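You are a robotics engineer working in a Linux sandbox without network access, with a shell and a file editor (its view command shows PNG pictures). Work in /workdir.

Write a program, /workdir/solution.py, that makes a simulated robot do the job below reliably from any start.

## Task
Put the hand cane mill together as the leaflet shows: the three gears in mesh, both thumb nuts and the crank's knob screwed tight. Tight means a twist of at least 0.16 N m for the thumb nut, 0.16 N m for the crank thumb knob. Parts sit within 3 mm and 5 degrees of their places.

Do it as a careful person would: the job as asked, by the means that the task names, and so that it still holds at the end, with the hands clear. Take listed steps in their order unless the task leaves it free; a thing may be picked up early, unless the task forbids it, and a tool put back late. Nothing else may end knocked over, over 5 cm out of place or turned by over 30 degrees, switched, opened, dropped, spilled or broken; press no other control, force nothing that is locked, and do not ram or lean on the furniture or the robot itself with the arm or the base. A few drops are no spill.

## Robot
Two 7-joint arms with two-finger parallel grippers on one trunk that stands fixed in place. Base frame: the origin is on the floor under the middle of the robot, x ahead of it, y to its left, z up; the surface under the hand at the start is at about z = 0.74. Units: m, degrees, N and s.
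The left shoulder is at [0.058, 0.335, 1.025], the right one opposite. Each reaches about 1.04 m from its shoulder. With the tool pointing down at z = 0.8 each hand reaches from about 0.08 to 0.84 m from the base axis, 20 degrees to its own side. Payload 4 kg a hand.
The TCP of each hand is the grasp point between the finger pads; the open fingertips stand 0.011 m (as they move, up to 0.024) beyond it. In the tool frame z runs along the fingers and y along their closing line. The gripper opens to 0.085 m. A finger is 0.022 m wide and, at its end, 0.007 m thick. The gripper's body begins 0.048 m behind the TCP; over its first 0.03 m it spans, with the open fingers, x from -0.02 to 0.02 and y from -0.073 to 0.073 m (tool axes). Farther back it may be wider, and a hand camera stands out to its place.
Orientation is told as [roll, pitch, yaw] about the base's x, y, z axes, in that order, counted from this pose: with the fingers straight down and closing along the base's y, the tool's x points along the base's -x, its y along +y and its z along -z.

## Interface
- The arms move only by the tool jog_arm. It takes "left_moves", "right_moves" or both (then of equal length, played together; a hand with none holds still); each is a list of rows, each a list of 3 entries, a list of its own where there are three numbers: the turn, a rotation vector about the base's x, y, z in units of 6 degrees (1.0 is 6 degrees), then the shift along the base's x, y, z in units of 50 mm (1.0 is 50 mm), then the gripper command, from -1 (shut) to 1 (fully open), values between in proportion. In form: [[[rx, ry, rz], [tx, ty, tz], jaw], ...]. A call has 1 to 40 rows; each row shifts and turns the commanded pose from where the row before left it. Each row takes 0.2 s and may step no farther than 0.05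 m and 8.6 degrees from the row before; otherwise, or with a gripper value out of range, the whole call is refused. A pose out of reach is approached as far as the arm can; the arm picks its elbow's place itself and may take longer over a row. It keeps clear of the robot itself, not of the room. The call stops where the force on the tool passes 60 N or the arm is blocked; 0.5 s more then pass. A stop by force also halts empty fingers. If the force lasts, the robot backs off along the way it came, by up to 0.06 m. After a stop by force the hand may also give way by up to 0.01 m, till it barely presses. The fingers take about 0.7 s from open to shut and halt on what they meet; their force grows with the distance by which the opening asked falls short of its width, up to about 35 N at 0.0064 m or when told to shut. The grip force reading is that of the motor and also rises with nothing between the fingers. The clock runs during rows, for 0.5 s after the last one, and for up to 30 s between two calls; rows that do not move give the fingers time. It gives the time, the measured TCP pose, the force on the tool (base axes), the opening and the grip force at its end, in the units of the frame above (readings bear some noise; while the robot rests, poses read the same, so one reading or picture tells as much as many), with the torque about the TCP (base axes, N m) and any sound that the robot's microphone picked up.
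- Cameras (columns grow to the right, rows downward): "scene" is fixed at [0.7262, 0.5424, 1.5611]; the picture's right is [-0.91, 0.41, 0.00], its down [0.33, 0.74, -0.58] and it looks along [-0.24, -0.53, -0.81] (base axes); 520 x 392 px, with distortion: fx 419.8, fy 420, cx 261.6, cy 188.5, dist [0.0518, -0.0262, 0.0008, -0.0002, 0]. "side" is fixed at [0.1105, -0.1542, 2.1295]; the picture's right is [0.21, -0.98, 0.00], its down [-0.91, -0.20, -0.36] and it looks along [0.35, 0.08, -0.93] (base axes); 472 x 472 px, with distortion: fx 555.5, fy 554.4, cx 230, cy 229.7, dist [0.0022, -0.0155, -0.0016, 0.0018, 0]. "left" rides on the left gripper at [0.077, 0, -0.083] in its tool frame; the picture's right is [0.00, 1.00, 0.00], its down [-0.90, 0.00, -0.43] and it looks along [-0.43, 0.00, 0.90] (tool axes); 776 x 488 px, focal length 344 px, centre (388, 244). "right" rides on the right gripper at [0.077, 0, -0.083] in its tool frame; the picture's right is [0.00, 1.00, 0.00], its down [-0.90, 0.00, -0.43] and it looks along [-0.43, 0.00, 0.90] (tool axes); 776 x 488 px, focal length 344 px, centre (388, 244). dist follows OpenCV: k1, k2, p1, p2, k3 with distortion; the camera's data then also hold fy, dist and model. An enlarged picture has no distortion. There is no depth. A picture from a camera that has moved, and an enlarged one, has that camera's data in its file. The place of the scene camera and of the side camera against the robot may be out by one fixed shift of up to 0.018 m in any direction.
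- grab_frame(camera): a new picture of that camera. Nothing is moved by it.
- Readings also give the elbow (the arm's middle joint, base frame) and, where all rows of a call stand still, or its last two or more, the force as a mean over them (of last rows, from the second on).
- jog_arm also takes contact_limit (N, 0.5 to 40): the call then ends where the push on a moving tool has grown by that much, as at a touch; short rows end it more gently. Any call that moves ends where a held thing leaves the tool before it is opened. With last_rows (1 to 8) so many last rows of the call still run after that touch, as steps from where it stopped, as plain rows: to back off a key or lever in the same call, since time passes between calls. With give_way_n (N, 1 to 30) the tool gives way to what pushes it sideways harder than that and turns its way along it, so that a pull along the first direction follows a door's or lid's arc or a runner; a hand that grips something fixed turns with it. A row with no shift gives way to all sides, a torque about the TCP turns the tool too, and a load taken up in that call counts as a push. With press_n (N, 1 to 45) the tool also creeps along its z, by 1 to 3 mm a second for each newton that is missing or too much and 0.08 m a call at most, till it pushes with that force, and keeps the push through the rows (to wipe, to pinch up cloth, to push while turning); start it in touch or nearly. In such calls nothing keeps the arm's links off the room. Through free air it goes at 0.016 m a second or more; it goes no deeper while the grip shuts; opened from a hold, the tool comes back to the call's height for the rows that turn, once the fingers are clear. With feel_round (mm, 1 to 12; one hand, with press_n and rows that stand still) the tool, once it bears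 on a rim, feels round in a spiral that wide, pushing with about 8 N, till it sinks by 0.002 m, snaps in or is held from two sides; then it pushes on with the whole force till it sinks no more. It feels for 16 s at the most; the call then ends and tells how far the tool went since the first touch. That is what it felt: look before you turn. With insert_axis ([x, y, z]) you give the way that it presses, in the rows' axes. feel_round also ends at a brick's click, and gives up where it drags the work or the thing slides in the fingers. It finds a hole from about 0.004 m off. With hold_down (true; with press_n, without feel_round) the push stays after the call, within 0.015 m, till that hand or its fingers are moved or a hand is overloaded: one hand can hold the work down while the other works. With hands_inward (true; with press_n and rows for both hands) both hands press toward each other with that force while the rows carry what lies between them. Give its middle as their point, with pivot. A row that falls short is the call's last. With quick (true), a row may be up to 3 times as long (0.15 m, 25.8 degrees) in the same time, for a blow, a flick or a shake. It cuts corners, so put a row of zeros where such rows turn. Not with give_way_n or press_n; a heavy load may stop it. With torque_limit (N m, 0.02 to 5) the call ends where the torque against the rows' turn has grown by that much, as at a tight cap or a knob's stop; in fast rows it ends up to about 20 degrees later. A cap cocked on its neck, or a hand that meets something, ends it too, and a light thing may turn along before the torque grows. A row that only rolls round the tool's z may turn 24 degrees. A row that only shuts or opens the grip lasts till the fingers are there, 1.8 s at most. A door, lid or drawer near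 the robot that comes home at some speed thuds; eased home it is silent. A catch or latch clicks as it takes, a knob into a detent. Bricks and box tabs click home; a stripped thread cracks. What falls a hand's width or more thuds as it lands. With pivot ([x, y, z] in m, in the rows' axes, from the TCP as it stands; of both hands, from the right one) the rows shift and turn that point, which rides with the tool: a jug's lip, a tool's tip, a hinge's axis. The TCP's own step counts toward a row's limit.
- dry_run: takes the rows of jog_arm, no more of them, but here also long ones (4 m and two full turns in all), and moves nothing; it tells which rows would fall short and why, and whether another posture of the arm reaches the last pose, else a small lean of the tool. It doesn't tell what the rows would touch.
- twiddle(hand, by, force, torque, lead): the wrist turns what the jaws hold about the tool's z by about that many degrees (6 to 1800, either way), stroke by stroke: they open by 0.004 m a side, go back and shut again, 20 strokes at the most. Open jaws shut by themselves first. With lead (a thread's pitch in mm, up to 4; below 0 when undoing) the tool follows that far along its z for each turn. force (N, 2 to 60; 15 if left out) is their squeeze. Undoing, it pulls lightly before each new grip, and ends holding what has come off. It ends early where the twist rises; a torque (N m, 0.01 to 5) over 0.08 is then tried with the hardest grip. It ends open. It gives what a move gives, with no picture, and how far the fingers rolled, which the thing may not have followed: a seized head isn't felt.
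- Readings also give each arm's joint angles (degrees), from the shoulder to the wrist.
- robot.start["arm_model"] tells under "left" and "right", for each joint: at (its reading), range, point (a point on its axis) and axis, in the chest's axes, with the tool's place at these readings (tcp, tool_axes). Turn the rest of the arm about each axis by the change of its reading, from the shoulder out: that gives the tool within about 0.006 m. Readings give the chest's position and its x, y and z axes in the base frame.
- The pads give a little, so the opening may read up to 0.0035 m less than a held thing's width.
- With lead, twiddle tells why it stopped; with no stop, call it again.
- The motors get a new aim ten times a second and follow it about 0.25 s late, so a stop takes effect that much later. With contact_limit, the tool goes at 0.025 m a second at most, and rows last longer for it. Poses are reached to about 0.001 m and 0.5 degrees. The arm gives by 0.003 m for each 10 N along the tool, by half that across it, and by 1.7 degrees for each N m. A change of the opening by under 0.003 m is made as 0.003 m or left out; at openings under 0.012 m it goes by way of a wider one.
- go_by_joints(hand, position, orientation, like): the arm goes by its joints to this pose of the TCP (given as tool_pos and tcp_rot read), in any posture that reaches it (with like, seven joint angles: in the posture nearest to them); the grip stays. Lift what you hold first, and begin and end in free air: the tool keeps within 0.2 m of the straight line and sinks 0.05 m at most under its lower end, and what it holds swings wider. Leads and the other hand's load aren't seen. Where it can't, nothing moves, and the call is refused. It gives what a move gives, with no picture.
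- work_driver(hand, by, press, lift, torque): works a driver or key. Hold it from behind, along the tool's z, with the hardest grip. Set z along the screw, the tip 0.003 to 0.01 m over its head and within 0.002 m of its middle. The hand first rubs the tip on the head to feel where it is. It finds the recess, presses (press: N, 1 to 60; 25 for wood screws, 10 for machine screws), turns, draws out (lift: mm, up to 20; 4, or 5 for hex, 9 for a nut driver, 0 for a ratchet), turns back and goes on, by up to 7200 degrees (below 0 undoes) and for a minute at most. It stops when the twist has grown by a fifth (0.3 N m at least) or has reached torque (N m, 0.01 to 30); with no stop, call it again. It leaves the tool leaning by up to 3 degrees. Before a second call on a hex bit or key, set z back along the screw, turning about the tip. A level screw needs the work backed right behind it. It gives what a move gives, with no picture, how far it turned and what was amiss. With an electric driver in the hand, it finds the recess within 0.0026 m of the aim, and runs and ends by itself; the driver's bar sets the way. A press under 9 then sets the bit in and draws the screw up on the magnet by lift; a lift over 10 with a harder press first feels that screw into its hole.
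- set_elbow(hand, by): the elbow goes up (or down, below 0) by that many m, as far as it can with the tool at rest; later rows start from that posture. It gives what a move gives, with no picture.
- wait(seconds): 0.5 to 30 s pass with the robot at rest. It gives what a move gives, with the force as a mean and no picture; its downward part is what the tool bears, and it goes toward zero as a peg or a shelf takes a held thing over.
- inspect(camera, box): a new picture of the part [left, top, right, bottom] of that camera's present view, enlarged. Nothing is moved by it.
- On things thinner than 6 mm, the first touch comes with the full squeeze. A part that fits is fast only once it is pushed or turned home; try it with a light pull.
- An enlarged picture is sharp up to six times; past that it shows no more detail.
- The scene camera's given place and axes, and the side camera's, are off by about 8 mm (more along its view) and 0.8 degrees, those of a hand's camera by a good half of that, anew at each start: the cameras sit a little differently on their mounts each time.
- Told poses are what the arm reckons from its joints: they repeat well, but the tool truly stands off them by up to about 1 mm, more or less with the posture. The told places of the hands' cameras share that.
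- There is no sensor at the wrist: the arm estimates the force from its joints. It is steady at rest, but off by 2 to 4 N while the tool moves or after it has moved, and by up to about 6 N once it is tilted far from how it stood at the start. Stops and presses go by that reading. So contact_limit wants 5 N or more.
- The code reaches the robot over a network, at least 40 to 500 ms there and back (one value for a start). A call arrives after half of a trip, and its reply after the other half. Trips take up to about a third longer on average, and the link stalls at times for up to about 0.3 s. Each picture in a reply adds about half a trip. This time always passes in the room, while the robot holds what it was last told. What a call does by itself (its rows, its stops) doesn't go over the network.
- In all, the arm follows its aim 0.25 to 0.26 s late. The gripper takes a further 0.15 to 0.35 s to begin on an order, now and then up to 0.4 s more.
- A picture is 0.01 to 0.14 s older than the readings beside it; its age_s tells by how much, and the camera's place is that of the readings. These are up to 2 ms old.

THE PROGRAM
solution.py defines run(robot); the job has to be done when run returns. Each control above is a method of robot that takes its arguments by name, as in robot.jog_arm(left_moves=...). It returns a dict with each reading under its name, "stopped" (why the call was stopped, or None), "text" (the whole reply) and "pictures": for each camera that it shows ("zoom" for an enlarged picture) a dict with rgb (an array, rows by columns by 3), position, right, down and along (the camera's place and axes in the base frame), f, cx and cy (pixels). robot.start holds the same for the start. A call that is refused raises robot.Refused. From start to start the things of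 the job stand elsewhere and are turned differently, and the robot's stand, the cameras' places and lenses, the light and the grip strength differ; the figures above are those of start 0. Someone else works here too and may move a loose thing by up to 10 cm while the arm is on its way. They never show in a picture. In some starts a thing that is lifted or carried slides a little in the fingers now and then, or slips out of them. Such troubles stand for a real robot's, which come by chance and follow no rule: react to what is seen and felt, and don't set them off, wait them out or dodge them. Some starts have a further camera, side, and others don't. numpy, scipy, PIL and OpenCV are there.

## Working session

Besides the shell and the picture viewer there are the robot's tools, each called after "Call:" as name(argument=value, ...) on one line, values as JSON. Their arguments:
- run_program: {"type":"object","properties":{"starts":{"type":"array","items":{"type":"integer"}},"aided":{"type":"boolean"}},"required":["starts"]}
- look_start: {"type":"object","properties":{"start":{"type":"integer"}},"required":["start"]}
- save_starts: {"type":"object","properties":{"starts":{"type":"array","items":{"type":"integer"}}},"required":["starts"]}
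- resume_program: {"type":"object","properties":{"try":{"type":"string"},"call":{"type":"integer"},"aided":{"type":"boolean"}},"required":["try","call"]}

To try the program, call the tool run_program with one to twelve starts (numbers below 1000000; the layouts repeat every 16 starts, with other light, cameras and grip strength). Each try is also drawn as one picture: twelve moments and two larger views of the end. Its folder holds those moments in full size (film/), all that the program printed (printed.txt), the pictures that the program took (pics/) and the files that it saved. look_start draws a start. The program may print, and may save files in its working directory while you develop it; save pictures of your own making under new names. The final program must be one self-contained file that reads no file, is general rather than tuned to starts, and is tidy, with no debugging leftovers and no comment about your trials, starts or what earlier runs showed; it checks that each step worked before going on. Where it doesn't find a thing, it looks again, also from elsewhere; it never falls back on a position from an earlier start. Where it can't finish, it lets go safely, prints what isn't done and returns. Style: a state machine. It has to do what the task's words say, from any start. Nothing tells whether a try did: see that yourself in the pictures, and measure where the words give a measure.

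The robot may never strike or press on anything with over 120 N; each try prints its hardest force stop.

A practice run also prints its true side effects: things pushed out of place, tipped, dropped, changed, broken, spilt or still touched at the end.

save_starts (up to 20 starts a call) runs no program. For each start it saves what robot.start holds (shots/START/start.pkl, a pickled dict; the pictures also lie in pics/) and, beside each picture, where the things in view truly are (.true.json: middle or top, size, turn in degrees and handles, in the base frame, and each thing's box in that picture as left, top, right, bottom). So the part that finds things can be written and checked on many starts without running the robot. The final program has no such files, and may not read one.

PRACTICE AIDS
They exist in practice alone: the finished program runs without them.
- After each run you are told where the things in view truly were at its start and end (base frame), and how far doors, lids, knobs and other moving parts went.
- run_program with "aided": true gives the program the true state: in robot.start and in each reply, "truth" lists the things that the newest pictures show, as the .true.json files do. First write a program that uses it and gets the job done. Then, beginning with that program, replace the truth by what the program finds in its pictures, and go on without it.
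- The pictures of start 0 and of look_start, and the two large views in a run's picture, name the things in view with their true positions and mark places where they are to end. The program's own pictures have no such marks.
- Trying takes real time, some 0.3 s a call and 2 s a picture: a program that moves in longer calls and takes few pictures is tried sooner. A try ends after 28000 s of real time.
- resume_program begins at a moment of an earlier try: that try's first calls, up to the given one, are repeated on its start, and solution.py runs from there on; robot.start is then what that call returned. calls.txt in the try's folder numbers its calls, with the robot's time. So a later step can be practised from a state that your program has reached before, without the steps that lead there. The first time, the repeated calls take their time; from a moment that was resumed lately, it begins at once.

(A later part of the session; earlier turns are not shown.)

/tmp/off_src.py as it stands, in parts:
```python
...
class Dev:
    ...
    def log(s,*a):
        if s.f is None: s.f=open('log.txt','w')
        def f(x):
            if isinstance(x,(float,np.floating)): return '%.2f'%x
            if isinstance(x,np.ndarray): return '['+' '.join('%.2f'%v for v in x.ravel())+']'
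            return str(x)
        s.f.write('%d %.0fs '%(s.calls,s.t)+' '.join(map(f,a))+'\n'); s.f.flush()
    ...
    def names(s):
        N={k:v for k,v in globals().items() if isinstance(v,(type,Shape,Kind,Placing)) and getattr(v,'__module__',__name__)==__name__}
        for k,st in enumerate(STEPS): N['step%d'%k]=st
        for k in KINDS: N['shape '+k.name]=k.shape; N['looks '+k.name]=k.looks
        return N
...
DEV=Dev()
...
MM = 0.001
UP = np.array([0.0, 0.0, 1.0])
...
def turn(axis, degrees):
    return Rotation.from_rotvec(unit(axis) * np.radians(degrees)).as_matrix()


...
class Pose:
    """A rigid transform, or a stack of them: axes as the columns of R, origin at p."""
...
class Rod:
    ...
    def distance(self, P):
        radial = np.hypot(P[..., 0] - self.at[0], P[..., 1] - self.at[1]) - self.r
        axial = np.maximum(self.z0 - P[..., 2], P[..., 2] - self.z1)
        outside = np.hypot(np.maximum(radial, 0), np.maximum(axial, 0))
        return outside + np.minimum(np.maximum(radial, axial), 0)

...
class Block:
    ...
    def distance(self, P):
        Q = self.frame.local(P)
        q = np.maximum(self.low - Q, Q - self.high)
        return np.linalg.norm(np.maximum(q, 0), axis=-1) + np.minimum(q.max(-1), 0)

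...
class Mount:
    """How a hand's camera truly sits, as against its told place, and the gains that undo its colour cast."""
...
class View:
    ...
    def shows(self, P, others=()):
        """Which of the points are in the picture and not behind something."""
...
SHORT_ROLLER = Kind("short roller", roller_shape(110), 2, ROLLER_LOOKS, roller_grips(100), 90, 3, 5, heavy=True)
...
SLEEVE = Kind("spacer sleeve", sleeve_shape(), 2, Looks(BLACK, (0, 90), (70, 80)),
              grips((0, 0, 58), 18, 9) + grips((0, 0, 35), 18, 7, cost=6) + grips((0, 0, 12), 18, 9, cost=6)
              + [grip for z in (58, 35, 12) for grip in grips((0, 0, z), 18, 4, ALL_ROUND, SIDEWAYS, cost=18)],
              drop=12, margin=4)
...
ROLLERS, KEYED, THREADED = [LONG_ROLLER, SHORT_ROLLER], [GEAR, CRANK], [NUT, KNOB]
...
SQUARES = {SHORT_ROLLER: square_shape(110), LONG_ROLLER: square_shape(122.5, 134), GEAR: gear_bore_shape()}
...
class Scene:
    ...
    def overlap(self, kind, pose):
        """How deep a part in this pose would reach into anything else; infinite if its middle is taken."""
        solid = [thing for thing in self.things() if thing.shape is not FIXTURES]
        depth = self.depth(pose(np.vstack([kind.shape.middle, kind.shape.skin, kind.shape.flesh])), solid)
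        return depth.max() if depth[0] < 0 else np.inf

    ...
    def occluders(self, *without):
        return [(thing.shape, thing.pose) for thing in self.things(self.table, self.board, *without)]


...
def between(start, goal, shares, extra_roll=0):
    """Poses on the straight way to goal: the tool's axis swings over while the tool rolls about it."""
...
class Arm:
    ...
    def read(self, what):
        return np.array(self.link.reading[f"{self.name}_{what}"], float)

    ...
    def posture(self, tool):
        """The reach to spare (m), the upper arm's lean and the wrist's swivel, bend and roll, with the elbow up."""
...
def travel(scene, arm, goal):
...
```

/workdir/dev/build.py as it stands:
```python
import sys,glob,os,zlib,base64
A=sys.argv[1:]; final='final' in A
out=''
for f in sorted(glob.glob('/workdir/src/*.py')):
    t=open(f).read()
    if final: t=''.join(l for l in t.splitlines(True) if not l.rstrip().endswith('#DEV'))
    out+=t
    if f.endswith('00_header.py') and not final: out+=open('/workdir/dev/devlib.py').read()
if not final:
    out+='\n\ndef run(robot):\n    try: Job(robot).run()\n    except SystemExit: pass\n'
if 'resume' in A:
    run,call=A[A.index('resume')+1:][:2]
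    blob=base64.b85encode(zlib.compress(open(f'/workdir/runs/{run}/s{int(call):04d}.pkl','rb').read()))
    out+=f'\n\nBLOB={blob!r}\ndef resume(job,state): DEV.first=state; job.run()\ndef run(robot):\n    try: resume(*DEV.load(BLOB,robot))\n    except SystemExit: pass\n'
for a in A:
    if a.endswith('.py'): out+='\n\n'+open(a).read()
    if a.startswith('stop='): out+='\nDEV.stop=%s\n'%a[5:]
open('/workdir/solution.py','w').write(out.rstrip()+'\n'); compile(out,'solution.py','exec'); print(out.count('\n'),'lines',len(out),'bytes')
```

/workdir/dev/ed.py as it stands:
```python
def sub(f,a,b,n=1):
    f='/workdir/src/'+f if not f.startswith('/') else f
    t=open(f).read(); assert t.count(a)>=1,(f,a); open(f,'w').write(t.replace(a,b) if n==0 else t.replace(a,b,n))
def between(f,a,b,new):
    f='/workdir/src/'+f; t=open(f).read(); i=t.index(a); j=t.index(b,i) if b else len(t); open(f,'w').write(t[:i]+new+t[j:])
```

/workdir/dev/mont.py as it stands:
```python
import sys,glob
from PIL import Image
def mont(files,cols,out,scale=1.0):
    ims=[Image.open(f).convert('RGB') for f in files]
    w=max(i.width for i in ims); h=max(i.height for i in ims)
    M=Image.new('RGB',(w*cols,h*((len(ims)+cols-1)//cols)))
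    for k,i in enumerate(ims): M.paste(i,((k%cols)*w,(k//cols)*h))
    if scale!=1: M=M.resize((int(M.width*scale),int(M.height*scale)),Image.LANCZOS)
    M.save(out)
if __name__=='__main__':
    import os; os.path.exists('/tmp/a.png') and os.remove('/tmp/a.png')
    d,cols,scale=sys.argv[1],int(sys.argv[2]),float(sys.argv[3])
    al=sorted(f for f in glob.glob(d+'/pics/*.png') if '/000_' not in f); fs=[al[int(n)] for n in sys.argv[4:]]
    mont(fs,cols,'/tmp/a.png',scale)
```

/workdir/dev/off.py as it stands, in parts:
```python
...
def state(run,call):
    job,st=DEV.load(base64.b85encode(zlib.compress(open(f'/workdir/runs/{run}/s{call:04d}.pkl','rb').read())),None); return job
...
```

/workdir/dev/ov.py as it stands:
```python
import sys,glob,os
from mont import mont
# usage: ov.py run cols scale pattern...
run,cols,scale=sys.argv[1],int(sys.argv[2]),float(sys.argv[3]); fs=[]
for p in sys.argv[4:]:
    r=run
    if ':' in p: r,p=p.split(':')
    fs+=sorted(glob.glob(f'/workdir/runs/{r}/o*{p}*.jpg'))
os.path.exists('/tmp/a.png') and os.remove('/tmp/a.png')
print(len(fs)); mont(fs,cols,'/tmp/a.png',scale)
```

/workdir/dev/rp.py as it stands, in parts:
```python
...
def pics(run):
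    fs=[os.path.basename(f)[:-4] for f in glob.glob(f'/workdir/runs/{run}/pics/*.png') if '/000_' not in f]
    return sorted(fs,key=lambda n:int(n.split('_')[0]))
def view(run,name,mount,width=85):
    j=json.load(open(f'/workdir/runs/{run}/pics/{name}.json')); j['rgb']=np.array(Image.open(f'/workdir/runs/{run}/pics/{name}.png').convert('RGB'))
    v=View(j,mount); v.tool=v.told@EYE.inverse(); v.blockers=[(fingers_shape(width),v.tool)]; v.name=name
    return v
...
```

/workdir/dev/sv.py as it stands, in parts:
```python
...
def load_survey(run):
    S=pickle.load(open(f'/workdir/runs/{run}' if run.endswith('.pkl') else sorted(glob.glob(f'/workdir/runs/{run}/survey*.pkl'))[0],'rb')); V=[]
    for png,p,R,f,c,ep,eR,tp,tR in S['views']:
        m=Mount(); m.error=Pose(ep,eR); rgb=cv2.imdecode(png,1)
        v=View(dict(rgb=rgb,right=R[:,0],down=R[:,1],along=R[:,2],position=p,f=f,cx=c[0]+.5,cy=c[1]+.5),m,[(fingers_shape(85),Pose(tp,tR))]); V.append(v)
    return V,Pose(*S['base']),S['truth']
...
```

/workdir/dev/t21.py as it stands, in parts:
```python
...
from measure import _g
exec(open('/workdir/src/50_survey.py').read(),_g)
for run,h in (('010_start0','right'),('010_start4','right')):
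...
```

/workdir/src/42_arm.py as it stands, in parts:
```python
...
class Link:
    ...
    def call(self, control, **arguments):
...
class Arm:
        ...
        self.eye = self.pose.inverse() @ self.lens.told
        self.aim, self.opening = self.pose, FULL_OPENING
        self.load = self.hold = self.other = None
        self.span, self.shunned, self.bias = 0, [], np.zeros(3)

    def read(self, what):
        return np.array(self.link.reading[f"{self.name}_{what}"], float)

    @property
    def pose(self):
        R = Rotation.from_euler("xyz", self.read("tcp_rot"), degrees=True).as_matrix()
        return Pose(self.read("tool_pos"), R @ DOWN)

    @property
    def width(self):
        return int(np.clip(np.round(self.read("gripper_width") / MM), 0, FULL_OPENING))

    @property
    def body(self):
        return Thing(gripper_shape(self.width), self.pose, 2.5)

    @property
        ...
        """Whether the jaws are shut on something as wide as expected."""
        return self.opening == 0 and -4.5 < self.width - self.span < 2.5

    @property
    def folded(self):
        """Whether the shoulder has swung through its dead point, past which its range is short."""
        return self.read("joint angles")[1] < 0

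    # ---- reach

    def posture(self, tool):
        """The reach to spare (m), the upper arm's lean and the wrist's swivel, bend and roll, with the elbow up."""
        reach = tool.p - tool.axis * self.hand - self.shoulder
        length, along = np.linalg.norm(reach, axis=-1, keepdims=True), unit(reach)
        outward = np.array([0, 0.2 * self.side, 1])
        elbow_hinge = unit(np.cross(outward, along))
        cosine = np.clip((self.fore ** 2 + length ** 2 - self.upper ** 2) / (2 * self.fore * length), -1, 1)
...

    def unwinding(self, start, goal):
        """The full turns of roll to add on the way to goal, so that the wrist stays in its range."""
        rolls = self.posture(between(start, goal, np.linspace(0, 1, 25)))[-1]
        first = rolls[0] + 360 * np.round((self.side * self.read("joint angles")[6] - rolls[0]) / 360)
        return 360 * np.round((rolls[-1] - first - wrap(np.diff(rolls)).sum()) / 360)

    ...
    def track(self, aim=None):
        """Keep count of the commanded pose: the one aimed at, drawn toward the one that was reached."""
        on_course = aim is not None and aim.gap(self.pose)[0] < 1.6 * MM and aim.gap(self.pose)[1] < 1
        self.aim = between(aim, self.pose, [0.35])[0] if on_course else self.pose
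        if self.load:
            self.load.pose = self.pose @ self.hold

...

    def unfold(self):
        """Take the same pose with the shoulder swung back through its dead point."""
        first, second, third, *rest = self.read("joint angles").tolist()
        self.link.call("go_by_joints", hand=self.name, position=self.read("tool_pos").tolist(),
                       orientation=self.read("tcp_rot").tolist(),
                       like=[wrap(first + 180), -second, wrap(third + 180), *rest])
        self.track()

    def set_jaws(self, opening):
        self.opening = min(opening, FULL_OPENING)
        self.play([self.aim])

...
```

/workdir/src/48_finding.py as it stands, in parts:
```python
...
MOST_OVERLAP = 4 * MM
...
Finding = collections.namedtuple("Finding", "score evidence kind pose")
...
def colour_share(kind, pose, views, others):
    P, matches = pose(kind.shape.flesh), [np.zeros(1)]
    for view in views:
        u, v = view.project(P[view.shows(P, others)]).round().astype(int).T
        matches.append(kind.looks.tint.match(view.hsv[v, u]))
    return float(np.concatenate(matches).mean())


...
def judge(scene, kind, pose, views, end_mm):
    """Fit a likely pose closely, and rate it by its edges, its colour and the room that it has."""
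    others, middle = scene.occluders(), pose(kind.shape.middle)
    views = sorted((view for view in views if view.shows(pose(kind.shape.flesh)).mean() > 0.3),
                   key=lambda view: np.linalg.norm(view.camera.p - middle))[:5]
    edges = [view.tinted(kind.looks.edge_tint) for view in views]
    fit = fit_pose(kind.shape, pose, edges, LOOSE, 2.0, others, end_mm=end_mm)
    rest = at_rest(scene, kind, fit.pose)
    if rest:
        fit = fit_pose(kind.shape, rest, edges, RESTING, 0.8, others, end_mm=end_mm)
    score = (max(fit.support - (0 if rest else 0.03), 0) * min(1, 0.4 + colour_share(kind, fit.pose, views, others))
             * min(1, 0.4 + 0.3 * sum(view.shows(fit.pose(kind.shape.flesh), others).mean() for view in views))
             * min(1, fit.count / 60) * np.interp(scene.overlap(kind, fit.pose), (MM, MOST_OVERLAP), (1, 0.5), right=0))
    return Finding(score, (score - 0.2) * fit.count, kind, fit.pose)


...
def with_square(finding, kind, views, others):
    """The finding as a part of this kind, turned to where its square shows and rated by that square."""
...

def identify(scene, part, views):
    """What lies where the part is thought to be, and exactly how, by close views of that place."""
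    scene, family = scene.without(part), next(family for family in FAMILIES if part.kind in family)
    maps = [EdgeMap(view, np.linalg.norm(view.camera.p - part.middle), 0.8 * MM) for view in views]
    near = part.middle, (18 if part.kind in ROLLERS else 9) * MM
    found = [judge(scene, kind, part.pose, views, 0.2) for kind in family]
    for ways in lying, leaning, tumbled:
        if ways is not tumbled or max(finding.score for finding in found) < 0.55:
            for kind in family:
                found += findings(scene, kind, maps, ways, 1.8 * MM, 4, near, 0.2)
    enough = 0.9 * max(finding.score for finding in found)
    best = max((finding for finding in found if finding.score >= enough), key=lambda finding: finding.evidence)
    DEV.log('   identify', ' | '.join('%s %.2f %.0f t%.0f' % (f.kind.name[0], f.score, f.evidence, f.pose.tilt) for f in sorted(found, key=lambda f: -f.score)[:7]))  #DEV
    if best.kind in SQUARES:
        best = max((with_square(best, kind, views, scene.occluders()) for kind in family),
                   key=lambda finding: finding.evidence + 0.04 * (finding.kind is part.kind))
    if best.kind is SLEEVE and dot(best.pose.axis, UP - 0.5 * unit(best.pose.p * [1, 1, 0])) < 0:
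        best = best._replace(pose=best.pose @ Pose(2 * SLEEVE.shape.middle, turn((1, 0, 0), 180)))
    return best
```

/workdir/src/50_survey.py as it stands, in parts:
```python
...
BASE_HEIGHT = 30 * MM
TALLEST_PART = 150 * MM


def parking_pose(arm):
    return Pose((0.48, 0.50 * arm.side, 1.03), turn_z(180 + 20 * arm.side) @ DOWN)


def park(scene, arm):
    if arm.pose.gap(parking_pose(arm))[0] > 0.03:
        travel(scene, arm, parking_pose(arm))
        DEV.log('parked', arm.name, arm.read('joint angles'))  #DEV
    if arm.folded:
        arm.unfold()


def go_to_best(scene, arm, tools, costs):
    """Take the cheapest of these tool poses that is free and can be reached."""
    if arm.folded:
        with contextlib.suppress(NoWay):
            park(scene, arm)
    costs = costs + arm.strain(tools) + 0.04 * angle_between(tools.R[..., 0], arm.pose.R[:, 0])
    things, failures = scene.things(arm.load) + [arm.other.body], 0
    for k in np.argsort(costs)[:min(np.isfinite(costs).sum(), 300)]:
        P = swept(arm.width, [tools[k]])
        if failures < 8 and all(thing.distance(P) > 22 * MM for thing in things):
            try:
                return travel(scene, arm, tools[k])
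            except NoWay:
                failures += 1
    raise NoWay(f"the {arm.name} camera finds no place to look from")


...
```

```bash
cd /workdir; cat dev/devlib.py dev/sv.py dev/lg.sh; ls runs | tail -30
```

```text
# ---- development aids
import pickle, time, io, base64, zlib
class Dev:
    def __init__(s): s.f=None; s.n=0; s.t=0; s.calls=0; s.t0=time.process_time(); s.truth={}; s.stop=99; s.verbose=False; s.states=True
    def log(s,*a):
        if s.f is None: s.f=open('log.txt','w')
        def f(x):
            if isinstance(x,(float,np.floating)): return '%.2f'%x
            if isinstance(x,np.ndarray): return '['+' '.join('%.2f'%v for v in x.ravel())+']'
            return str(x)
        s.f.write('%d %.0fs '%(s.calls,s.t)+' '.join(map(f,a))+'\n'); s.f.flush()
    def called(s,control,arguments,reply):
        s.calls+=1; s.t=reply.get('t',s.t)
        for t in reply.get('truth',[]): s.truth[t['name'],tuple(t['centre'])]=t
        special=control=='twiddle' or any(k in arguments for k in('press_n','torque_limit','give_way_n'))
        if special or s.verbose and control=='jog_arm':
            s.log('   text',control,' | '.join(l for l in reply['text'].split('\n') if not l.startswith(('left_','right_','chest','t:','truth')))[:330])
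        elif reply.get('stopped') and 'changed by as much' not in str(reply['stopped']): s.log('   stopped',control,str(reply['stopped'])[:200])
        for k in reply:
            if ('sound' in k or 'heard' in k) and reply[k]: s.log('   SOUND',k,reply[k])
        if control=='dry_run' and any('fall short' in k for k in reply): s.log('   dry',reply['text'][:300].replace('\n',' | '))
    def show(s,tag,view,items,others=()):
        im=view.rgb.copy()
        for shape,pose in items:
            for u in view.project(pose(view.visible_edges(shape,pose,others)[0])):
                cv2.circle(im,(int(round(u[0]*8)),int(round(u[1]*8))),5,(255,0,255),-1,cv2.LINE_AA,3)
        cv2.putText(im,'%d %s'%(s.calls,tag),(4,22),0,.75,(255,255,0),2)
        cv2.imwrite('o%04d_%s.jpg'%(s.calls,tag.replace(' ','_')),im[...,::-1],[1,85])
    def joints(s,arm):
        sp,ln,sw,b,r=arm.posture(arm.pose); s.log('   joints',arm.name,arm.read('joint angles'),'model spare',sp*1000,'swivel',sw,'bend',b,'roll',r*arm.side)
    def names(s):
        N={k:v for k,v in globals().items() if isinstance(v,(type,Shape,Kind,Placing)) and getattr(v,'__module__',__name__)==__name__}
        for k,st in enumerate(STEPS): N['step%d'%k]=st
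        for k in KINDS: N['shape '+k.name]=k.shape; N['looks '+k.name]=k.looks
        return N
    def save(s,job,state):
        N={id(v):k for k,v in s.names().items()}
        class P(pickle.Pickler):
            def persistent_id(p,o):
                if o is job.link.robot: return 'robot'
                if isinstance(o,Planner): return None
                if isinstance(o,np.ndarray) and o.dtype==np.uint8 and o.size>1e5: return 'none'
                if isinstance(o,np.ndarray) and o.dtype==np.float32 and o.size>1e5: return 'none'
                return N.get(id(o))
        pl=getattr(job,'planner',None); keep=pl and pl.checked
        if pl: pl.checked={}
        with open('s%04d.pkl'%s.calls,'wb') as f: P(f).dump((job,state.name,s.calls))
        if pl: pl.checked=keep
    def load(s,blob,robot):
        Grip.__new__.__defaults__=(None,)
        N=s.names(); N['robot']=robot; N['none']=None
        class U(pickle.Unpickler):
            def persistent_load(u,k): return N[k]
        job,state,s.calls=U(io.BytesIO(zlib.decompress(base64.b85decode(blob)))).load()
        fresh=Job.__new__(Job); s.patch(job)
        return job,State[state]
    def patch(s,job): job.__dict__.setdefault("clearing",False)
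    def enter(s,job,state):
        s.log('==',state.name,job.step.kind.name if job.step and state.name!='CHOOSE' else '','cpu %.0f'%(time.process_time()-s.t0))
        if job.scene and s.states: s.save(job,state)
        if state.name=='CHOOSE' and job.scene and len(job.scene.seated())>=s.stop: raise SystemExit
    def survey(s,views,base,tag='survey'):
        pickle.dump(dict(views=[(cv2.imencode('.png',v.rgb)[1],v.told.p,v.told.R,v.f,v.centre,v.mount.error.p,v.mount.error.R,v.blockers[0][1].p,v.blockers[0][1].R) for v in views],base=(base.p,base.R),truth=list(s.truth.values())),open('%s%04d.pkl'%(tag,s.calls),'wb'))
DEV=Dev()


from off import *
import pickle
def load_survey(run):
    S=pickle.load(open(f'/workdir/runs/{run}' if run.endswith('.pkl') else sorted(glob.glob(f'/workdir/runs/{run}/survey*.pkl'))[0],'rb')); V=[]
    for png,p,R,f,c,ep,eR,tp,tR in S['views']:
        m=Mount(); m.error=Pose(ep,eR); rgb=cv2.imdecode(png,1)
        v=View(dict(rgb=rgb,right=R[:,0],down=R[:,1],along=R[:,2],position=p,f=f,cx=c[0]+.5,cy=c[1]+.5),m,[(fingers_shape(85),Pose(tp,tR))]); V.append(v)
    return V,Pose(*S['base']),S['truth']
EYE=Pose((0.077,0,-0.083),nearest_rotation(np.column_stack([[0,1,0],[-.9,0,-.43],[-.43,0,.9]])))
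def load_old(n,close=False):
    C=pickle.load(open('/workdir/dev/cal005.pkl','rb'))[n]; M={}; V=[]
    for h in C[0]: M[h]=Mount(); M[h].error=Pose(*C[0][h])
    F=sorted(f for f in glob.glob(f'/workdir/runs/005_start{n}/pics/*.png') if not os.path.basename(f).startswith('000'))
    for k,f in enumerate(F):
        if not (k>=22 if close else k<9 or 13<=k<19): continue
        d=json.load(open(f[:-4]+'.json')); d['rgb']=np.array(Image.open(f).convert('RGB'))
        v=View(d,M['right' if k<13 else 'left']); v.blockers=[(fingers_shape(0),v.told@EYE.inverse())]; V.append(v)
    return V,Pose(*C[1]),pickle.load(open(f'/workdir/runs/005_start{n}/truth.pkl','rb'))
def load(name): return load_old(int(name)) if name.isdigit() else load_survey(name)
SETS=['1','2','3','6','7','9','11','12','13','14','010_start0','011_start4','011_start8','011_start15']
KN={k.name:k for k in KINDS}
if __name__=='__main__':
    V,b,T=load(sys.argv[1]); sheet([v.rgb for v in V],4,width=1900)
#!/bin/bash
# lg.sh RUN FROM TO [exclude-regex] [width]
awk -v a=${2:-0} -v b=${3:-99999} '$1+0>=a && $1+0<=b' /workdir/runs/$1/log.txt | grep -Ev "${4:-zzzz}" | cut -c1-${5:-230} | sed -E 's/^([0-9]+) [0-9]+s/\1/'
022_start107
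022_start108
022_start109
022_start110
022_start113
022_start97
022_start99
023_start97
024_start128
024_start129
024_start130
024_start132
024_start133
024_start136
024_start138
024_start139
024_start141
024_start142
024_start143
025_start160
025_start161
025_start162
025_start164
025_start165
025_start166
025_start168
025_start170
025_start171
025_start173
025_start175
```

```bash
cd /workdir; ls runs/025_start171 | grep -v '^[so][0-9]' | head -20; head -c 1500 runs/025_start171/calls.txt; echo; dev/lg.sh 025_start171 0 110 'search|found' 200 | head -50; for r in runs/025_*; do echo $r; grep parked $r/log.txt | grep left | awk '{print $10}' | tr '\n' ' ' | cut -c1-200; echo; done
```

```text
calls.txt
exam0101.pkl
exam0137.pkl
exam0166.pkl
exam0204.pkl
exam0243.pkl
exam0257.pkl
exam0314.pkl
exam0331.pkl
exam0351.pkl
exam0368.pkl
exam0382.pkl
exam0422.pkl
exam0479.pkl
exam0512.pkl
exam0527.pkl
exam0575.pkl
exam0613.pkl
exam0644.pkl
exam0676.pkl
1 0.1 s dry_run
2 8.7 s jog_arm
3 9.9 s jog_arm
4 10.0 s dry_run
5 15.2 s jog_arm
6 15.3 s grab_frame
7 18.3 s jog_arm
8 18.4 s inspect
9 19.8 s jog_arm
10 20.0 s dry_run
11 23.0 s jog_arm
12 23.0 s inspect
13 23.4 s dry_run
14 29.6 s jog_arm
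15 29.6 s inspect
16 30.0 s dry_run
17 34.7 s jog_arm
18 34.8 s inspect
19 35.1 s dry_run
20 40.0 s jog_arm
21 40.1 s inspect
22 40.6 s dry_run
23 44.1 s jog_arm
24 44.2 s grab_frame
25 44.3 s dry_run
26 47.3 s jog_arm
27 47.4 s grab_frame
28 47.6 s dry_run
29 52.6 s jog_arm
30 52.7 s grab_frame
31 52.8 s dry_run
32 57.8 s jog_arm
33 57.9 s grab_frame
34 58.1 s dry_run
35 60.9 s jog_arm
36 61.0 s dry_run
37 63.6 s jog_arm
38 63.7 s grab_frame
39 63.9 s dry_run
40 66.7 s jog_arm
41 66.8 s grab_frame
42 66.9 s dry_run
43 69.9 s jog_arm
44 70.0 s grab_frame
45 70.2 s dry_run
46 73.0 s jog_arm
47 73.0 s grab_frame
48 73.2 s dry_run
49 76.0 s jog_arm
50 76.1 s grab_frame
51 76.4 s dry_run
52 80.0 s jog_arm
53 81.2 s jog_arm
54 81.3 s inspect
55 82.5 s jog_arm
56 82.6 s dry_run
57 88.8 s jog_arm
58 88.9 s inspect
59 89.2 s dry_run
60 93.2 s jog_arm
61 93.3 s inspect
62 93.6 s dry_run
63 100.0 s jog_arm
64 100.1 s inspect
65 100.5 s dry_run
66 100.6 s dry_run
67 100.7 s dry_run
68 107.7 s jog_arm
69 107.8 s inspect
70 108.3 s dry_run
71 112.4 s jog_arm
72 112.5 s grab_frame
73 112.6 s dry_run
74 115.4 s jog_arm
75 115.5 s grab_frame
76 115.7 s dry_run
77 115.8 s dry_run
78 115.8 s dry_run
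79 115.9 s dry_run
80 119.7 s jog_arm
81 119.8 s grab_fr
0 DROPS {0: 'CARRY', 2: 'CARRY', 3: 'CARRY', 9: 'AIM', 10: 'CARRY', 13: 'CARRY', 14: 'CARRY', 15: 'AIM'}
0 == EXPLORE  cpu 1
3 parked left [-33.70 21.90 -16.90 83.20 6.20 75.90 -3.40]
6 base 0.67 [630.33 -184.40 769.39] -0.12
21 calib 4 0 mount [-3.24 0.33 -0.92] [0.69 -0.03 -0.07] base [627.49 -180.20 769.70] 0.04 discord 0.43
21 pads 0.74 [-0.27 -0.47 -0.32]
21 calib 4 1 mount [-2.73 -0.09 -0.73] [0.66 -0.06 -0.07] base [627.67 -180.42 769.59] 0.04 discord 0.52
35 parked right [-36.60 22.30 -21.40 83.40 8.20 75.80 -5.30]
50 calib 9 1 mount [-2.68 -0.11 -0.73] [0.65 -0.07 -0.01] base [627.67 -180.41 769.59] 0.02 discord 0.44
52 parked right [-33.70 21.60 -16.60 83.60 6.00 75.40 -3.20]
65    dry left hand would fall short: row 32, 33, 34, 35, 36, 37, 38, 39 (row 32: joint 5, 7 at its end (1 is at the shoulder); short by 0.004 m and 5.0 degrees; another posture of the arm reache
66    dry left hand would fall short: row 32, 33, 34, 35, 36, 37, 38, 39 (row 32: joint 5, 7 at its end (1 is at the shoulder); short by 0.003 m and 4.0 degrees; another posture of the arm reache
69 calib 4 0 mount [1.60 -0.11 -13.49] [0.15 -0.18 0.30] base [627.58 -179.89 768.66] -0.26 discord 0.76
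69 pads 0.76 [-0.22 -0.53 0.33]
69 calib 4 1 mount [2.20 -0.13 -13.89] [0.17 -0.26 0.20] base [627.52 -180.00 769.05] -0.15 discord 0.74
76    dry left hand would fall short: row 13, 14, 15, 16, 17 (row 13: joint 6, 7 at its end (1 is at the shoulder); short by 0.01 m and 7.0 degrees; another posture of the arm reaches the last po
77    dry left hand would fall short: row 13, 14, 15, 16, 17 (row 13: joint 6, 7 at its end (1 is at the shoulder); short by 0.01 m and 7.0 degrees; another posture of the arm reaches the last po
78    dry left hand would fall short: row 14, 15, 16, 17, 18 (row 14: joint 6, 7 at its end (1 is at the shoulder); short by 0.01 m and 7.0 degrees; another posture of the arm reaches the last po
90 calib 7 1 mount [2.21 -0.13 -13.88] [0.17 -0.28 0.13] base [627.54 -180.10 769.05] -0.07 discord 0.61
90 leaflet 0.84 [161.35 -0.06 -29.41] -0.05
90 cloth [-47.66 -527.49] 192.44 190.88 86.42
90 == CHOOSE  cpu 102
90 plan cane guide right cost 3.72 width 6 16 lean 0.25 at [617.67 19.58 778.71] tilt 0.25
90 == EXAMINE cane guide cpu 102
92 parked left [-62.80 54.20 -97.80 82.50 -125.20 -100.70 134.30]
101    identify c 0.81 359 t0 | c 0.81 359 t0 | c 0.81 359 t0 | c 0.13 -68 t62 | c 0.09 -94 t120 | c 0.06 -115 t59 | c 0.04 -141 t121
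101 examined cane guide 0.81 [0.46 -0.28 0.25] tilt 0.11
101 plan cane guide right cost 3.65 width 6 16 lean 0.11 at [618.13 19.30 778.97] tilt 0.11
101 == TAKE cane guide cpu 103
105 refit 0.94 [-0.04 0.45 0.12] [0.19 0.08 0.10]
108 shut 6.00 [30.90] [0.24 -0.02 -0.02] [-0.70 -0.90 0.50]
110    held same 0.86 254 [-1.01 0.35 0.74] [-0.05 -0.47 -1.19] moved 0.87 254 [-1.07 0.38 0.81] [-0.07 -0.49 -1.26]
110 == CARRY cane guide cpu 104
110 placing 2.27 0.00
runs/025_start160
75.90 75.70 75.40 77.00 76.70 76.90 77.10 75.60 75.30 

runs/025_start161
75.80 -101.00 -100.10 -100.80 -100.70 

runs/025_start162
76.20 78.10 79.70 89.90 91.00 91.40 92.10 91.60 91.20 90.80 

runs/025_start164
75.30 77.40 76.00 

runs/025_start165
75.60 76.80 81.20 78.80 76.30 75.70 75.50 75.50 76.40 76.10 

runs/025_start166
75.40 -100.60 -102.30 -101.60 -100.40 -100.50 -97.70 -96.80 -101.10 -101.00 -100.60 -100.40 -101.70 -98.70 -94.80 -90.30 -87.30 -83.60 -82.90 -84.10 

runs/025_start168
75.70 -100.60 -94.10 -93.90 -100.60 -100.50 -98.90 -101.00 

runs/025_start170
75.50 75.50 75.60 75.80 75.70 75.60 79.90 78.40 79.00 77.50 79.10 79.90 80.40 

runs/025_start171
75.90 -100.70 -100.50 -100.40 -100.90 -101.10 -98.30 -97.80 -88.60 

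runs/025_start173
75.80 77.20 76.00 78.30 77.70 76.60 76.20 79.20 78.70 78.50 

runs/025_start175
76.90 75.40 75.60 75.60 75.70 76.20 76.40 77.40 78.50 79.60 
```

```bash
cd /workdir/dev; cat > t62.py <<'E'
from rp import *
for run in sys.argv[1:]:
    first=sorted(glob.glob(f'/workdir/runs/{run}/s0*.pkl'))[0]
    job=state(run,int(first[-8:-4])); names=pics(run)
    left=job.arms[0]
    k=1
    while names[k].endswith('zoom'): k+=1
    k+=9
    tools=[]
    for n in names[k:k+12]:
        v=view(run,n,Mount()); tools.append(v.tool)
    out=[]
    for a,b in zip(tools,tools[1:]):
        P=left.posture(between(a,b,np.linspace(0,1,30)))
        out.append('b%.0f/s%.0f>b%.0f,s%.0f'%(P[3].min(),P[2].max(),P[3][-1],P[2][-1]))
    print(run,left.read('joint angles')[5],' '.join(out[:7]))
E
python3 t62.py 025_start16{0,1,2,4,5,6,8} 025_start17{0,1,3,5}
```

```text
025_start160 60.1 b36/s11>b36,s6 b36/s47>b73,s47 b49/s47>b78,s35 b66/s35>b71,s6 b59/s7>b59,s5 b35/s13>b35,s13 b35/s18>b48,s18
025_start161 -87.9 b43/s11>b43,s7 b41/s52>b76,s52 b29/s53>b72,s53 b9/s172>b37,s111 b24/s111>b40,s27 b40/s27>b51,s9 b34/s10>b34,s9
025_start162 53.6 b51/s11>b52,s1 b47/s54>b66,s54 b30/s54>b81,s49 b67/s49>b68,s15 b53/s15>b53,s8 b34/s19>b34,s19 b34/s19>b62,s17
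025_start164 54.1 b52/s11>b53,s0 b48/s54>b65,s54 b29/s54>b81,s49 b68/s49>b69,s15 b54/s15>b54,s8 b34/s18>b34,s18 b34/s18>b62,s17
025_start165 52.6 b52/s11>b53,s0 b48/s54>b66,s54 b29/s54>b81,s49 b68/s49>b69,s15 b53/s15>b53,s8 b33/s19>b33,s19 b33/s19>b62,s17
025_start166 -79.2 b52/s11>b53,s0 b52/s51>b81,s51 b38/s51>b81,s49 b5/s167>b44,s99 b24/s99>b54,s8 b34/s18>b34,s18 b34/s19>b43,s19
025_start168 -78.9 b52/s11>b53,s0 b52/s51>b81,s51 b38/s51>b81,s49 b5/s172>b44,s99 b24/s99>b53,s8 b34/s18>b34,s18 b34/s19>b43,s19
025_start170 60.1 b55/s11>b56,s3 b53/s47>b73,s47 b40/s47>b62,s39 b22/s54>b35,s54 b32/s54>b60,s5 b35/s12>b35,s12 b35/s18>b48,s18
025_start171 -79.3 b52/s11>b53,s1 b52/s51>b80,s51 b38/s51>b81,s49 b5/s170>b44,s99 b24/s99>b53,s8 b34/s19>b34,s19 b34/s19>b43,s19
025_start173 53.6 b52/s11>b53,s0 b48/s54>b66,s54 b29/s54>b81,s49 b68/s49>b69,s15 b53/s15>b53,s8 b34/s18>b34,s18 b34/s18>b61,s17
025_start175 62.3 b53/s11>b53,s4 b50/s54>b80,s54 b49/s54>b79,s34 b19/s78>b47,s78 b30/s78>b58,s4 b34/s9>b34,s9 b34/s18>b51,s18
```

```bash
cd /workdir/dev; cat > /tmp/e.py <<'E'
import sys; sys.path.insert(0,'/workdir/dev')
from ed import *
between('42_arm.py','    @property\n    def folded','    # ---- reach','''    @property
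    def folded(self):
        """Whether the shoulder or the wrist has swung through its dead point, past which its range is short."""
        return self.read("joint angles")[[1, 5]].min() < 0

''')
between('42_arm.py','    def unfold(self):','    def set_jaws','''    def take_posture(self, joints):
        """Come to the same pose in the posture that is nearest to these joint angles."""
        self.link.call("go_by_joints", hand=self.name, position=self.read("tool_pos").tolist(),
                       orientation=self.read("tcp_rot").tolist(), like=joints)
        self.track()

''')
sub('42_arm.py','''    def unwinding(self, start, goal):''','''    def flips(self, goal):
        """Whether the wrist would come near its dead point on the way to goal."""
        return self.posture(between(self.aim, goal, np.linspace(0, 1, 25)))[3][3:].min() < 14

    def unwinding(self, start, goal):''')
sub('50_survey.py','''    if arm.folded:
        arm.unfold()
''','''    if arm.folded:
        with contextlib.suppress(Trouble):
            arm.take_posture(PARKED_JOINTS)
        DEV.log('unfolded', arm.name, arm.read('joint angles'))  #DEV
''')
sub('50_survey.py','''TALLEST_PART = 150 * MM
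''','''TALLEST_PART = 150 * MM
PARKED_JOINTS = [-34, 22, -17, 83, 6, 76, -3]
''')
sub('50_survey.py','''        if failures < 8 and all(thing.distance(P) > 22 * MM for thing in things):''','''        if failures < 8 and not arm.flips(tools[k]) and all(thing.distance(P) > 22 * MM for thing in things):''')
between('48_finding.py','''    score = (max(fit.support - (0 if rest''','''    return Finding(score, (score - 0.2)''','''    score = (max(min(fit.support, fit.weakest / 0.8) - (0 if rest else 0.03), 0)
             * min(1, 0.1 + 1.5 * colour_share(kind, fit.pose, views, others))
             * min(1, 0.4 + 0.3 * sum(view.shows(fit.pose(kind.shape.flesh), others).mean() for view in views))
             * min(1, fit.count / 60) * np.interp(scene.overlap(kind, fit.pose), (MM, MOST_OVERLAP), (1, 0.5), right=0))
''')
E
python3 /tmp/e.py; cat > x5.py <<'E'
def resume(job,state):
    left,right=job.arms
    DEV.verbose=True
    print(left.read('joint angles'))
    travel(job.scene,left,parking_pose(left)); print(left.read('joint angles'),left.pose.p)
    try: left.take_posture(PARKED_JOINTS)
    except Trouble as t: print(t)
    print(job.link.reading['text'][:900])
    print(left.read('joint angles'),left.pose.p)
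E
cd ..; python3 dev/build.py resume 025_start171 90 dev/x5.py
```

```text
2869 lines 142846 bytes
```

Call:
resume_program(try="025_start171", call=90, aided=true)

```text
start 171: the program ran to its end; ended at 145 s after 3 calls; force stops 0; side effects: none; picture: runs/026_start171/film.png
truly, at the start (base frame, m): bronze bush middle [0.46, 0.197, 0.758], turned 11.0 degrees; long roller middle [0.717, 0.125, 0.815], turned 105.0 degrees; brass gear middle [0.537, -0.344, 0.759], turned 115.0 degrees; bronze bush middle [0.541, 0.211, 0.758], turned 27.0 degrees; short roller middle [0.731, 0.277, 0.762], turned -7.0 degrees; brass gear middle [0.447, -0.442, 0.757], turned 39.0 degrees; bronze bush middle [0.448, -0.145, 0.752], turned 112.0 degrees; short roller middle [0.744, -0.049, 0.803], turned -25.0 degrees; brass gear middle [0.534, -0.459, 0.759], turned -161.0 degrees; cane guide middle [0.618, 0.02, 0.779], turned -90.0 degrees; mill bridge middle [0.718, -0.445, 0.761], turned -90.0 degrees; spacer sleeve middle [0.62, 0.199, 0.783], turned -93.0 degrees; spacer sleeve middle [0.721, 0.053, 0.783], turned -109.0 degrees; mill crank middle [0.613, -0.399, 0.776], turned -90.0 degrees; thumb nut middle [0.531, 0.001, 0.755], turned 5.0 degrees; thumb nut middle [0.464, -0.09, 0.755], turned 72.0 degrees
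truly, at the end (base frame, m): bronze bush middle [0.46, 0.197, 0.758], turned 11.0 degrees; long roller middle [0.717, 0.125, 0.815], turned 105.0 degrees; brass gear middle [0.537, -0.344, 0.759], turned 115.0 degrees; bronze bush middle [0.541, 0.211, 0.758], turned 27.0 degrees; short roller middle [0.731, 0.277, 0.762], turned -7.0 degrees; brass gear middle [0.447, -0.442, 0.757], turned 39.0 degrees; bronze bush middle [0.448, -0.145, 0.752], turned 112.0 degrees; short roller middle [0.744, -0.049, 0.803], turned -25.0 degrees; brass gear middle [0.534, -0.459, 0.759], turned -161.0 degrees; cane guide middle [0.618, 0.02, 0.779], turned -90.0 degrees; mill bridge middle [0.718, -0.445, 0.761], turned -90.0 degrees; spacer sleeve middle [0.62, 0.199, 0.783], turned -93.0 degrees; spacer sleeve middle [0.721, 0.053, 0.783], turned -109.0 degrees; mill crank middle [0.613, -0.399, 0.776], turned -90.0 degrees; thumb nut middle [0.531, 0.001, 0.755], turned 5.0 degrees; thumb nut middle [0.464, -0.09, 0.755], turned 72.0 degrees
[-28.   72.2 -97.4  62.9 -99.7 -79.3 172.5]
[ -62.7   54.2  -97.8   82.4 -125.1 -100.8  134.2] [0.4797 0.4998 1.0305]
t: 145.4
left_tool_pos: [0.4795, 0.4996, 1.0307]
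left_tcp_rot: [0.0, 0.1, -159.7]
left_ft_force: [1.1, 2.5, -0.7]
left_moment: [-0.14, 0.02, 0.05]
left_gripper_width: 0.0853
left_grip_force: 0.1
left_joint angles: [-34.9, 21.8, -18.6, 83.5, 7.0, 75.8, -4.4]
left_elbow: [0.184, 0.423, 1.4161]
right_tool_pos: [0.48, -0.4998, 1.0298]
right_tcp_rot: [-0.2, 0.2, 160.1]
right_ft_force: [-1.2, 0.0, 0.1]
right_moment: [-0.09, -0.06, 0.16]
right_gripper_width: 0.0853
right_grip_force: 0.1
right_joint angles: [-33.7, 21.6, -16.6, 83.6, 6.0, 75.4, -3.1]
right_elbow: [0.185, -0.4201, 1.417]
chest position: [-0.0002, 0.0, 1.0246]
chest axes: [[1.0, 0.0, 0.0], [0.0, 1.0, 0.0], [0.0, 0.0, 1.0]]
[-34.9  21.8 -18.6  83.5   7.   75.8  -4.4] [0.4795 0.4996 1.0307]
```

```bash
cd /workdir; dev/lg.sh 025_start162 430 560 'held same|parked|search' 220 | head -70
```

```text
432 sitting 0.10 1174 [-0.38 0.24 -0.30] yaw 45.21 higher 0.11 [-0.48 0.09 6.03]
432 TROUBLE the long roller is not in its place
432 == RECOVER long roller cpu 248
434 == SEEK long roller cpu 248
445 found long roller 0.42 [676.53 -227.75 791.71] tilt 95.69
445 == CHOOSE  cpu 315
445 plan long roller right cost 88.47 width 60 70 lean 6.58 at [676.53 -227.75 791.71] tilt 95.69
445 == EXAMINE long roller cpu 325
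454    identify s 0.46 245 t95 | s 0.46 245 t95 | s 0.46 243 t95 | s 0.46 243 t95 | s 0.46 243 t95 | s 0.46 242 t95 | l 0.42 223 t95
454    squares long roller [0.06 0.06 0.06 0.07 0.07 0.07 0.04 0.05 0.05]
454    squares short roller [0.08 0.08 0.08 0.08 0.08 0.08 0.05 0.06 0.06]
454 examined long roller 0.46 [0.15 -0.43 0.58] tilt 95.34
454 plan long roller right cost 93.77 width 60 70 lean 10.54 at [676.69 -228.18 792.28] tilt 95.34
454 == TAKE long roller cpu 351
458 refit 0.44 [0.09 0.09 0.26] [-0.89 7.91 0.68]
461 shut 60.00 [31.60] [0.35 0.27 0.49] [0.60 -1.00 0.50]
463 == CARRY long roller cpu 351
463 placing inf 0
463 == PASS long roller cpu 351
463 meeting 27.21 10 [479.12 -64.48 827.83] [-0.00 0.97 -0.26] [0.32 -0.06 -0.94]
471 refit 0.54 [0.86 -0.89 2.67] [-0.46 -2.71 -7.66]
474 shut 0.00 [25.70] [0.39 0.33 0.26] [-0.10 -0.10 0.60]
474 TROUBLE the long roller is not between the fingers
474 == RECOVER long roller cpu 352
479 == CARRY long roller cpu 352
479 placing inf 0
479 == PASS long roller cpu 352
479 meeting 29.19 10 [479.30 -51.30 833.38] [-0.00 1.00 -0.00] [0.19 -0.32 -0.93]
488 refit 0.62 [1.56 -1.42 2.13] [-0.62 -0.97 -5.08]
491 shut 0.00 [26.10] [-0.35 -0.20 -0.11] [0.90 -0.60 -0.60]
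491 TROUBLE the long roller is not between the fingers
491 == RECOVER long roller cpu 353
496 == CARRY long roller cpu 353
496 placing inf 0
496 == PASS long roller cpu 353
496 meeting 30.18 10 [432.11 -75.08 830.93] [0.00 0.87 -0.50] [-0.06 -0.74 -0.67]
505 refit 0.44 [-0.83 -0.44 0.74] [-0.12 -0.09 -0.52]
508 shut 0.00 [25.50] [-0.55 -0.60 -0.03] [0.50 0.30 -0.50]
508 TROUBLE the long roller is not between the fingers
508 == RECOVER long roller cpu 354
513 == CARRY long roller cpu 354
513 placing inf 0
513 == PASS long roller cpu 354
513 meeting 30.66 10 [479.37 -51.37 833.41] [0.00 1.00 -0.00] [0.33 0.19 -0.93]
522 refit 0.56 [0.41 -0.84 5.79] [-0.19 -0.30 7.80]
525 shut 0.00 [25.80] [0.10 0.19 -0.15] [0.30 -0.10 0.10]
525 TROUBLE the long roller is not between the fingers
525 == RECOVER long roller cpu 354
530 == SET_DOWN long roller cpu 354
538 == CHOOSE  cpu 354
538 plan long roller left cost 62.16 width 44 54 lean 0.20 at [358.01 30.71 761.78] tilt 90.03
538 == EXAMINE long roller cpu 368
549    identify s 0.55 398 t90 | l 0.51 383 t90 | l 0.51 383 t90 | l 0.51 383 t90 | l 0.51 383 t90 | s 0.28 95 t90 | s 0.28 95 t90
549    squares long roller [0.04 0.04 0.04 0.03 0.03 0.03 0.04 0.04 0.04]
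549    squares short roller [0.06 0.06 0.06 0.04 0.04 0.04 0.06 0.06 0.06]
549 examined long roller 0.55 [-8.67 -14.56 0.29] tilt 89.88
549 plan long roller left cost 63.25 width 44 54 lean 11.91 at [349.34 16.15 762.07] tilt 89.88
549 == TAKE long roller cpu 389
553 refit 0.53 [-0.14 0.42 -0.31] [0.01 0.03 0.02]
556 shut 43.50 [31.60] [-0.18 -0.27 -0.36] [0.30 -1.40 1.60]
558 == CARRY long roller cpu 389
558 placing inf 0
558 == PASS long roller cpu 389
558 meeting 4.83 14 [454.96 61.24 843.36] [-0.00 -0.71 -0.71] [-0.50 0.62 -0.61]
```

```bash
cd /workdir/dev; python3 ov.py 025_start162 2 0.9 '0454*' '0549*'
```

```text
4
```

View /tmp/a.png

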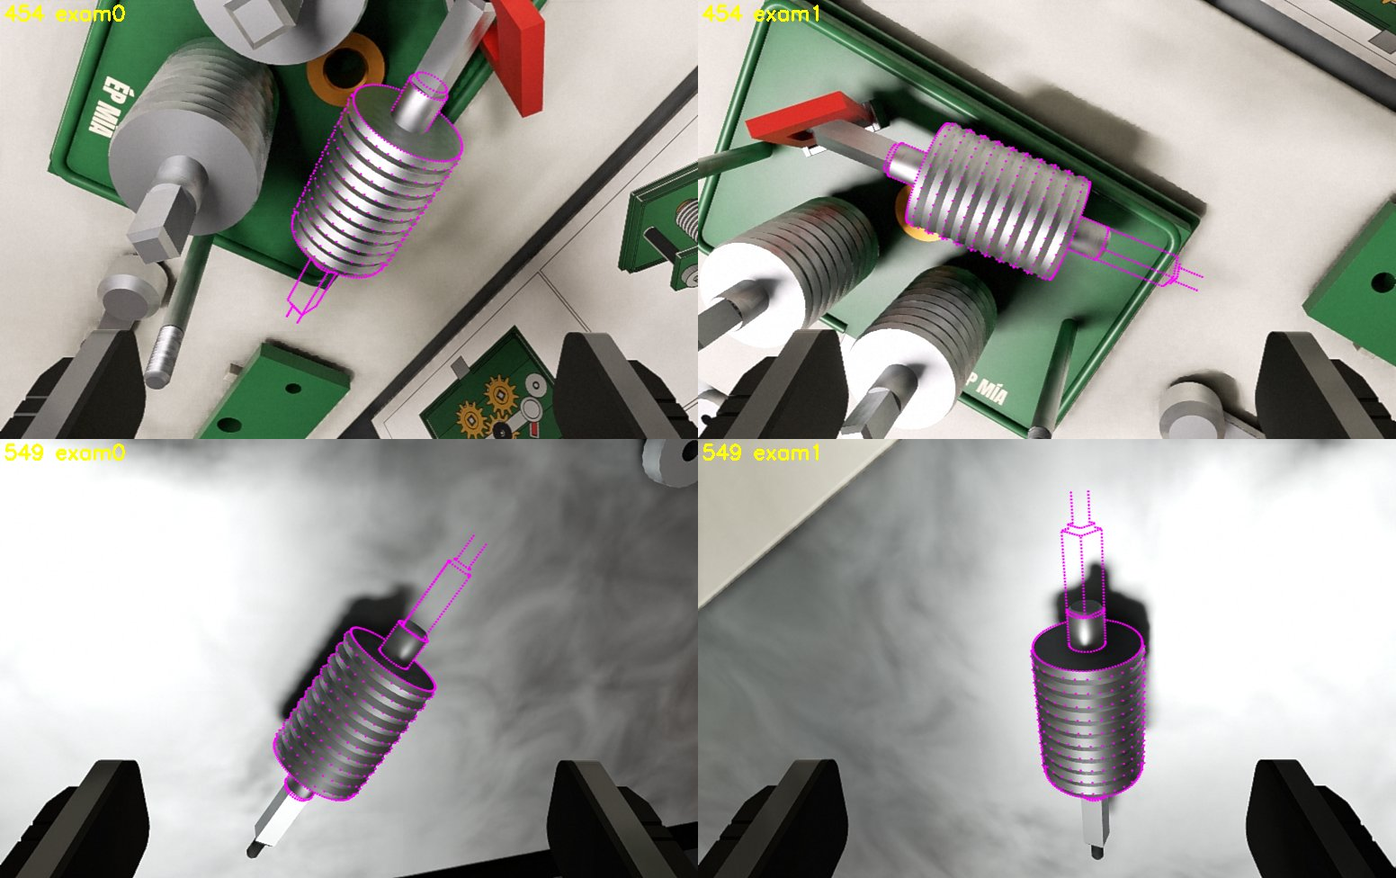

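```bash
cd /workdir/dev; cat > /tmp/e.py <<'E'
import sys; sys.path.insert(0,'/workdir/dev')
from ed import *
between('48_finding.py','''    if best.kind in SQUARES:
        best = max(''','''    if best.kind is SLEEVE and''','''    if best.kind in SQUARES:
        ways = [best]
        if best.kind in ROLLERS and 25 < best.pose.tilt < 155:
            ways.append(judge(scene, SHORT_ROLLER, end_for_end(best.pose, 46), views, 0.2))
        best = max((with_square(way, kind, views, scene.occluders()) for way in ways for kind in family),
                   key=lambda finding: finding.evidence + finding.score + 0.04 * (finding.kind is part.kind))
''')
sub('48_finding.py','''best._replace(pose=best.pose @ Pose(2 * SLEEVE.shape.middle, turn((1, 0, 0), 180)))''','''best._replace(pose=end_for_end(best.pose, 35))''')
sub('48_finding.py','''def identify(scene''','''def end_for_end(pose, height):
    return pose @ Pose(2 * height * MM * UP, turn((1, 0, 0), 180))


def identify(scene''')
E
python3 /tmp/e.py; cat > t63.py <<'E'
from sv import *
for run,ent,ex in (('025_start162',445,454),('025_start162',538,549)):
    job=state(run,ent); part=job.part
    V,b,T=load_survey(f'{run}/exam{ex:04d}.pkl')
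    f=identify(job.scene,part,V); print(f.kind.name,f.score,f.pose.axis,part.pose.axis)
E
python3 t63.py
```

```text
445 0s    identify s 0.46 245 t95 | s 0.46 245 t95 | s 0.46 243 t95 | s 0.46 243 t95 | s 0.46 243 t95 | s 0.46 242 t95 | l 0.38 181 t95
445 0s    squares long roller [0.06 0.06 0.06 0.07 0.07 0.07 0.04 0.05 0.05]
445 0s    squares short roller [0.08 0.08 0.08 0.08 0.08 0.08 0.05 0.06 0.06]
445 0s    squares long roller [0.29 0.29 0.29 0.53 0.53 0.53 0.53 0.53 0.29]
445 0s    squares short roller [0.22 0.22 0.16 0.39 0.39 0.39 0.39 0.39 0.22]
long roller 0.5050803269565927 [-0.111  0.989  0.095] [ 0.107 -0.989 -0.099]
538 0s    identify s 0.55 398 t90 | l 0.51 383 t90 | l 0.51 383 t90 | l 0.51 383 t90 | l 0.51 383 t90 | s 0.28 91 t90 | s 0.28 91 t90
538 0s    squares long roller [0.04 0.04 0.04 0.03 0.03 0.03 0.04 0.04 0.04]
538 0s    squares short roller [0.06 0.06 0.06 0.04 0.04 0.04 0.06 0.06 0.06]
538 0s    squares long roller [0.61 0.61 0.61 0.38 0.39 0.39 0.39 0.61 0.61]
538 0s    squares short roller [0.42 0.42 0.42 0.28 0.29 0.29 0.29 0.29 0.42]
long roller 0.6522219732941327 [-0.864  0.503 -0.001] [ 0.866 -0.5   -0.001]
```

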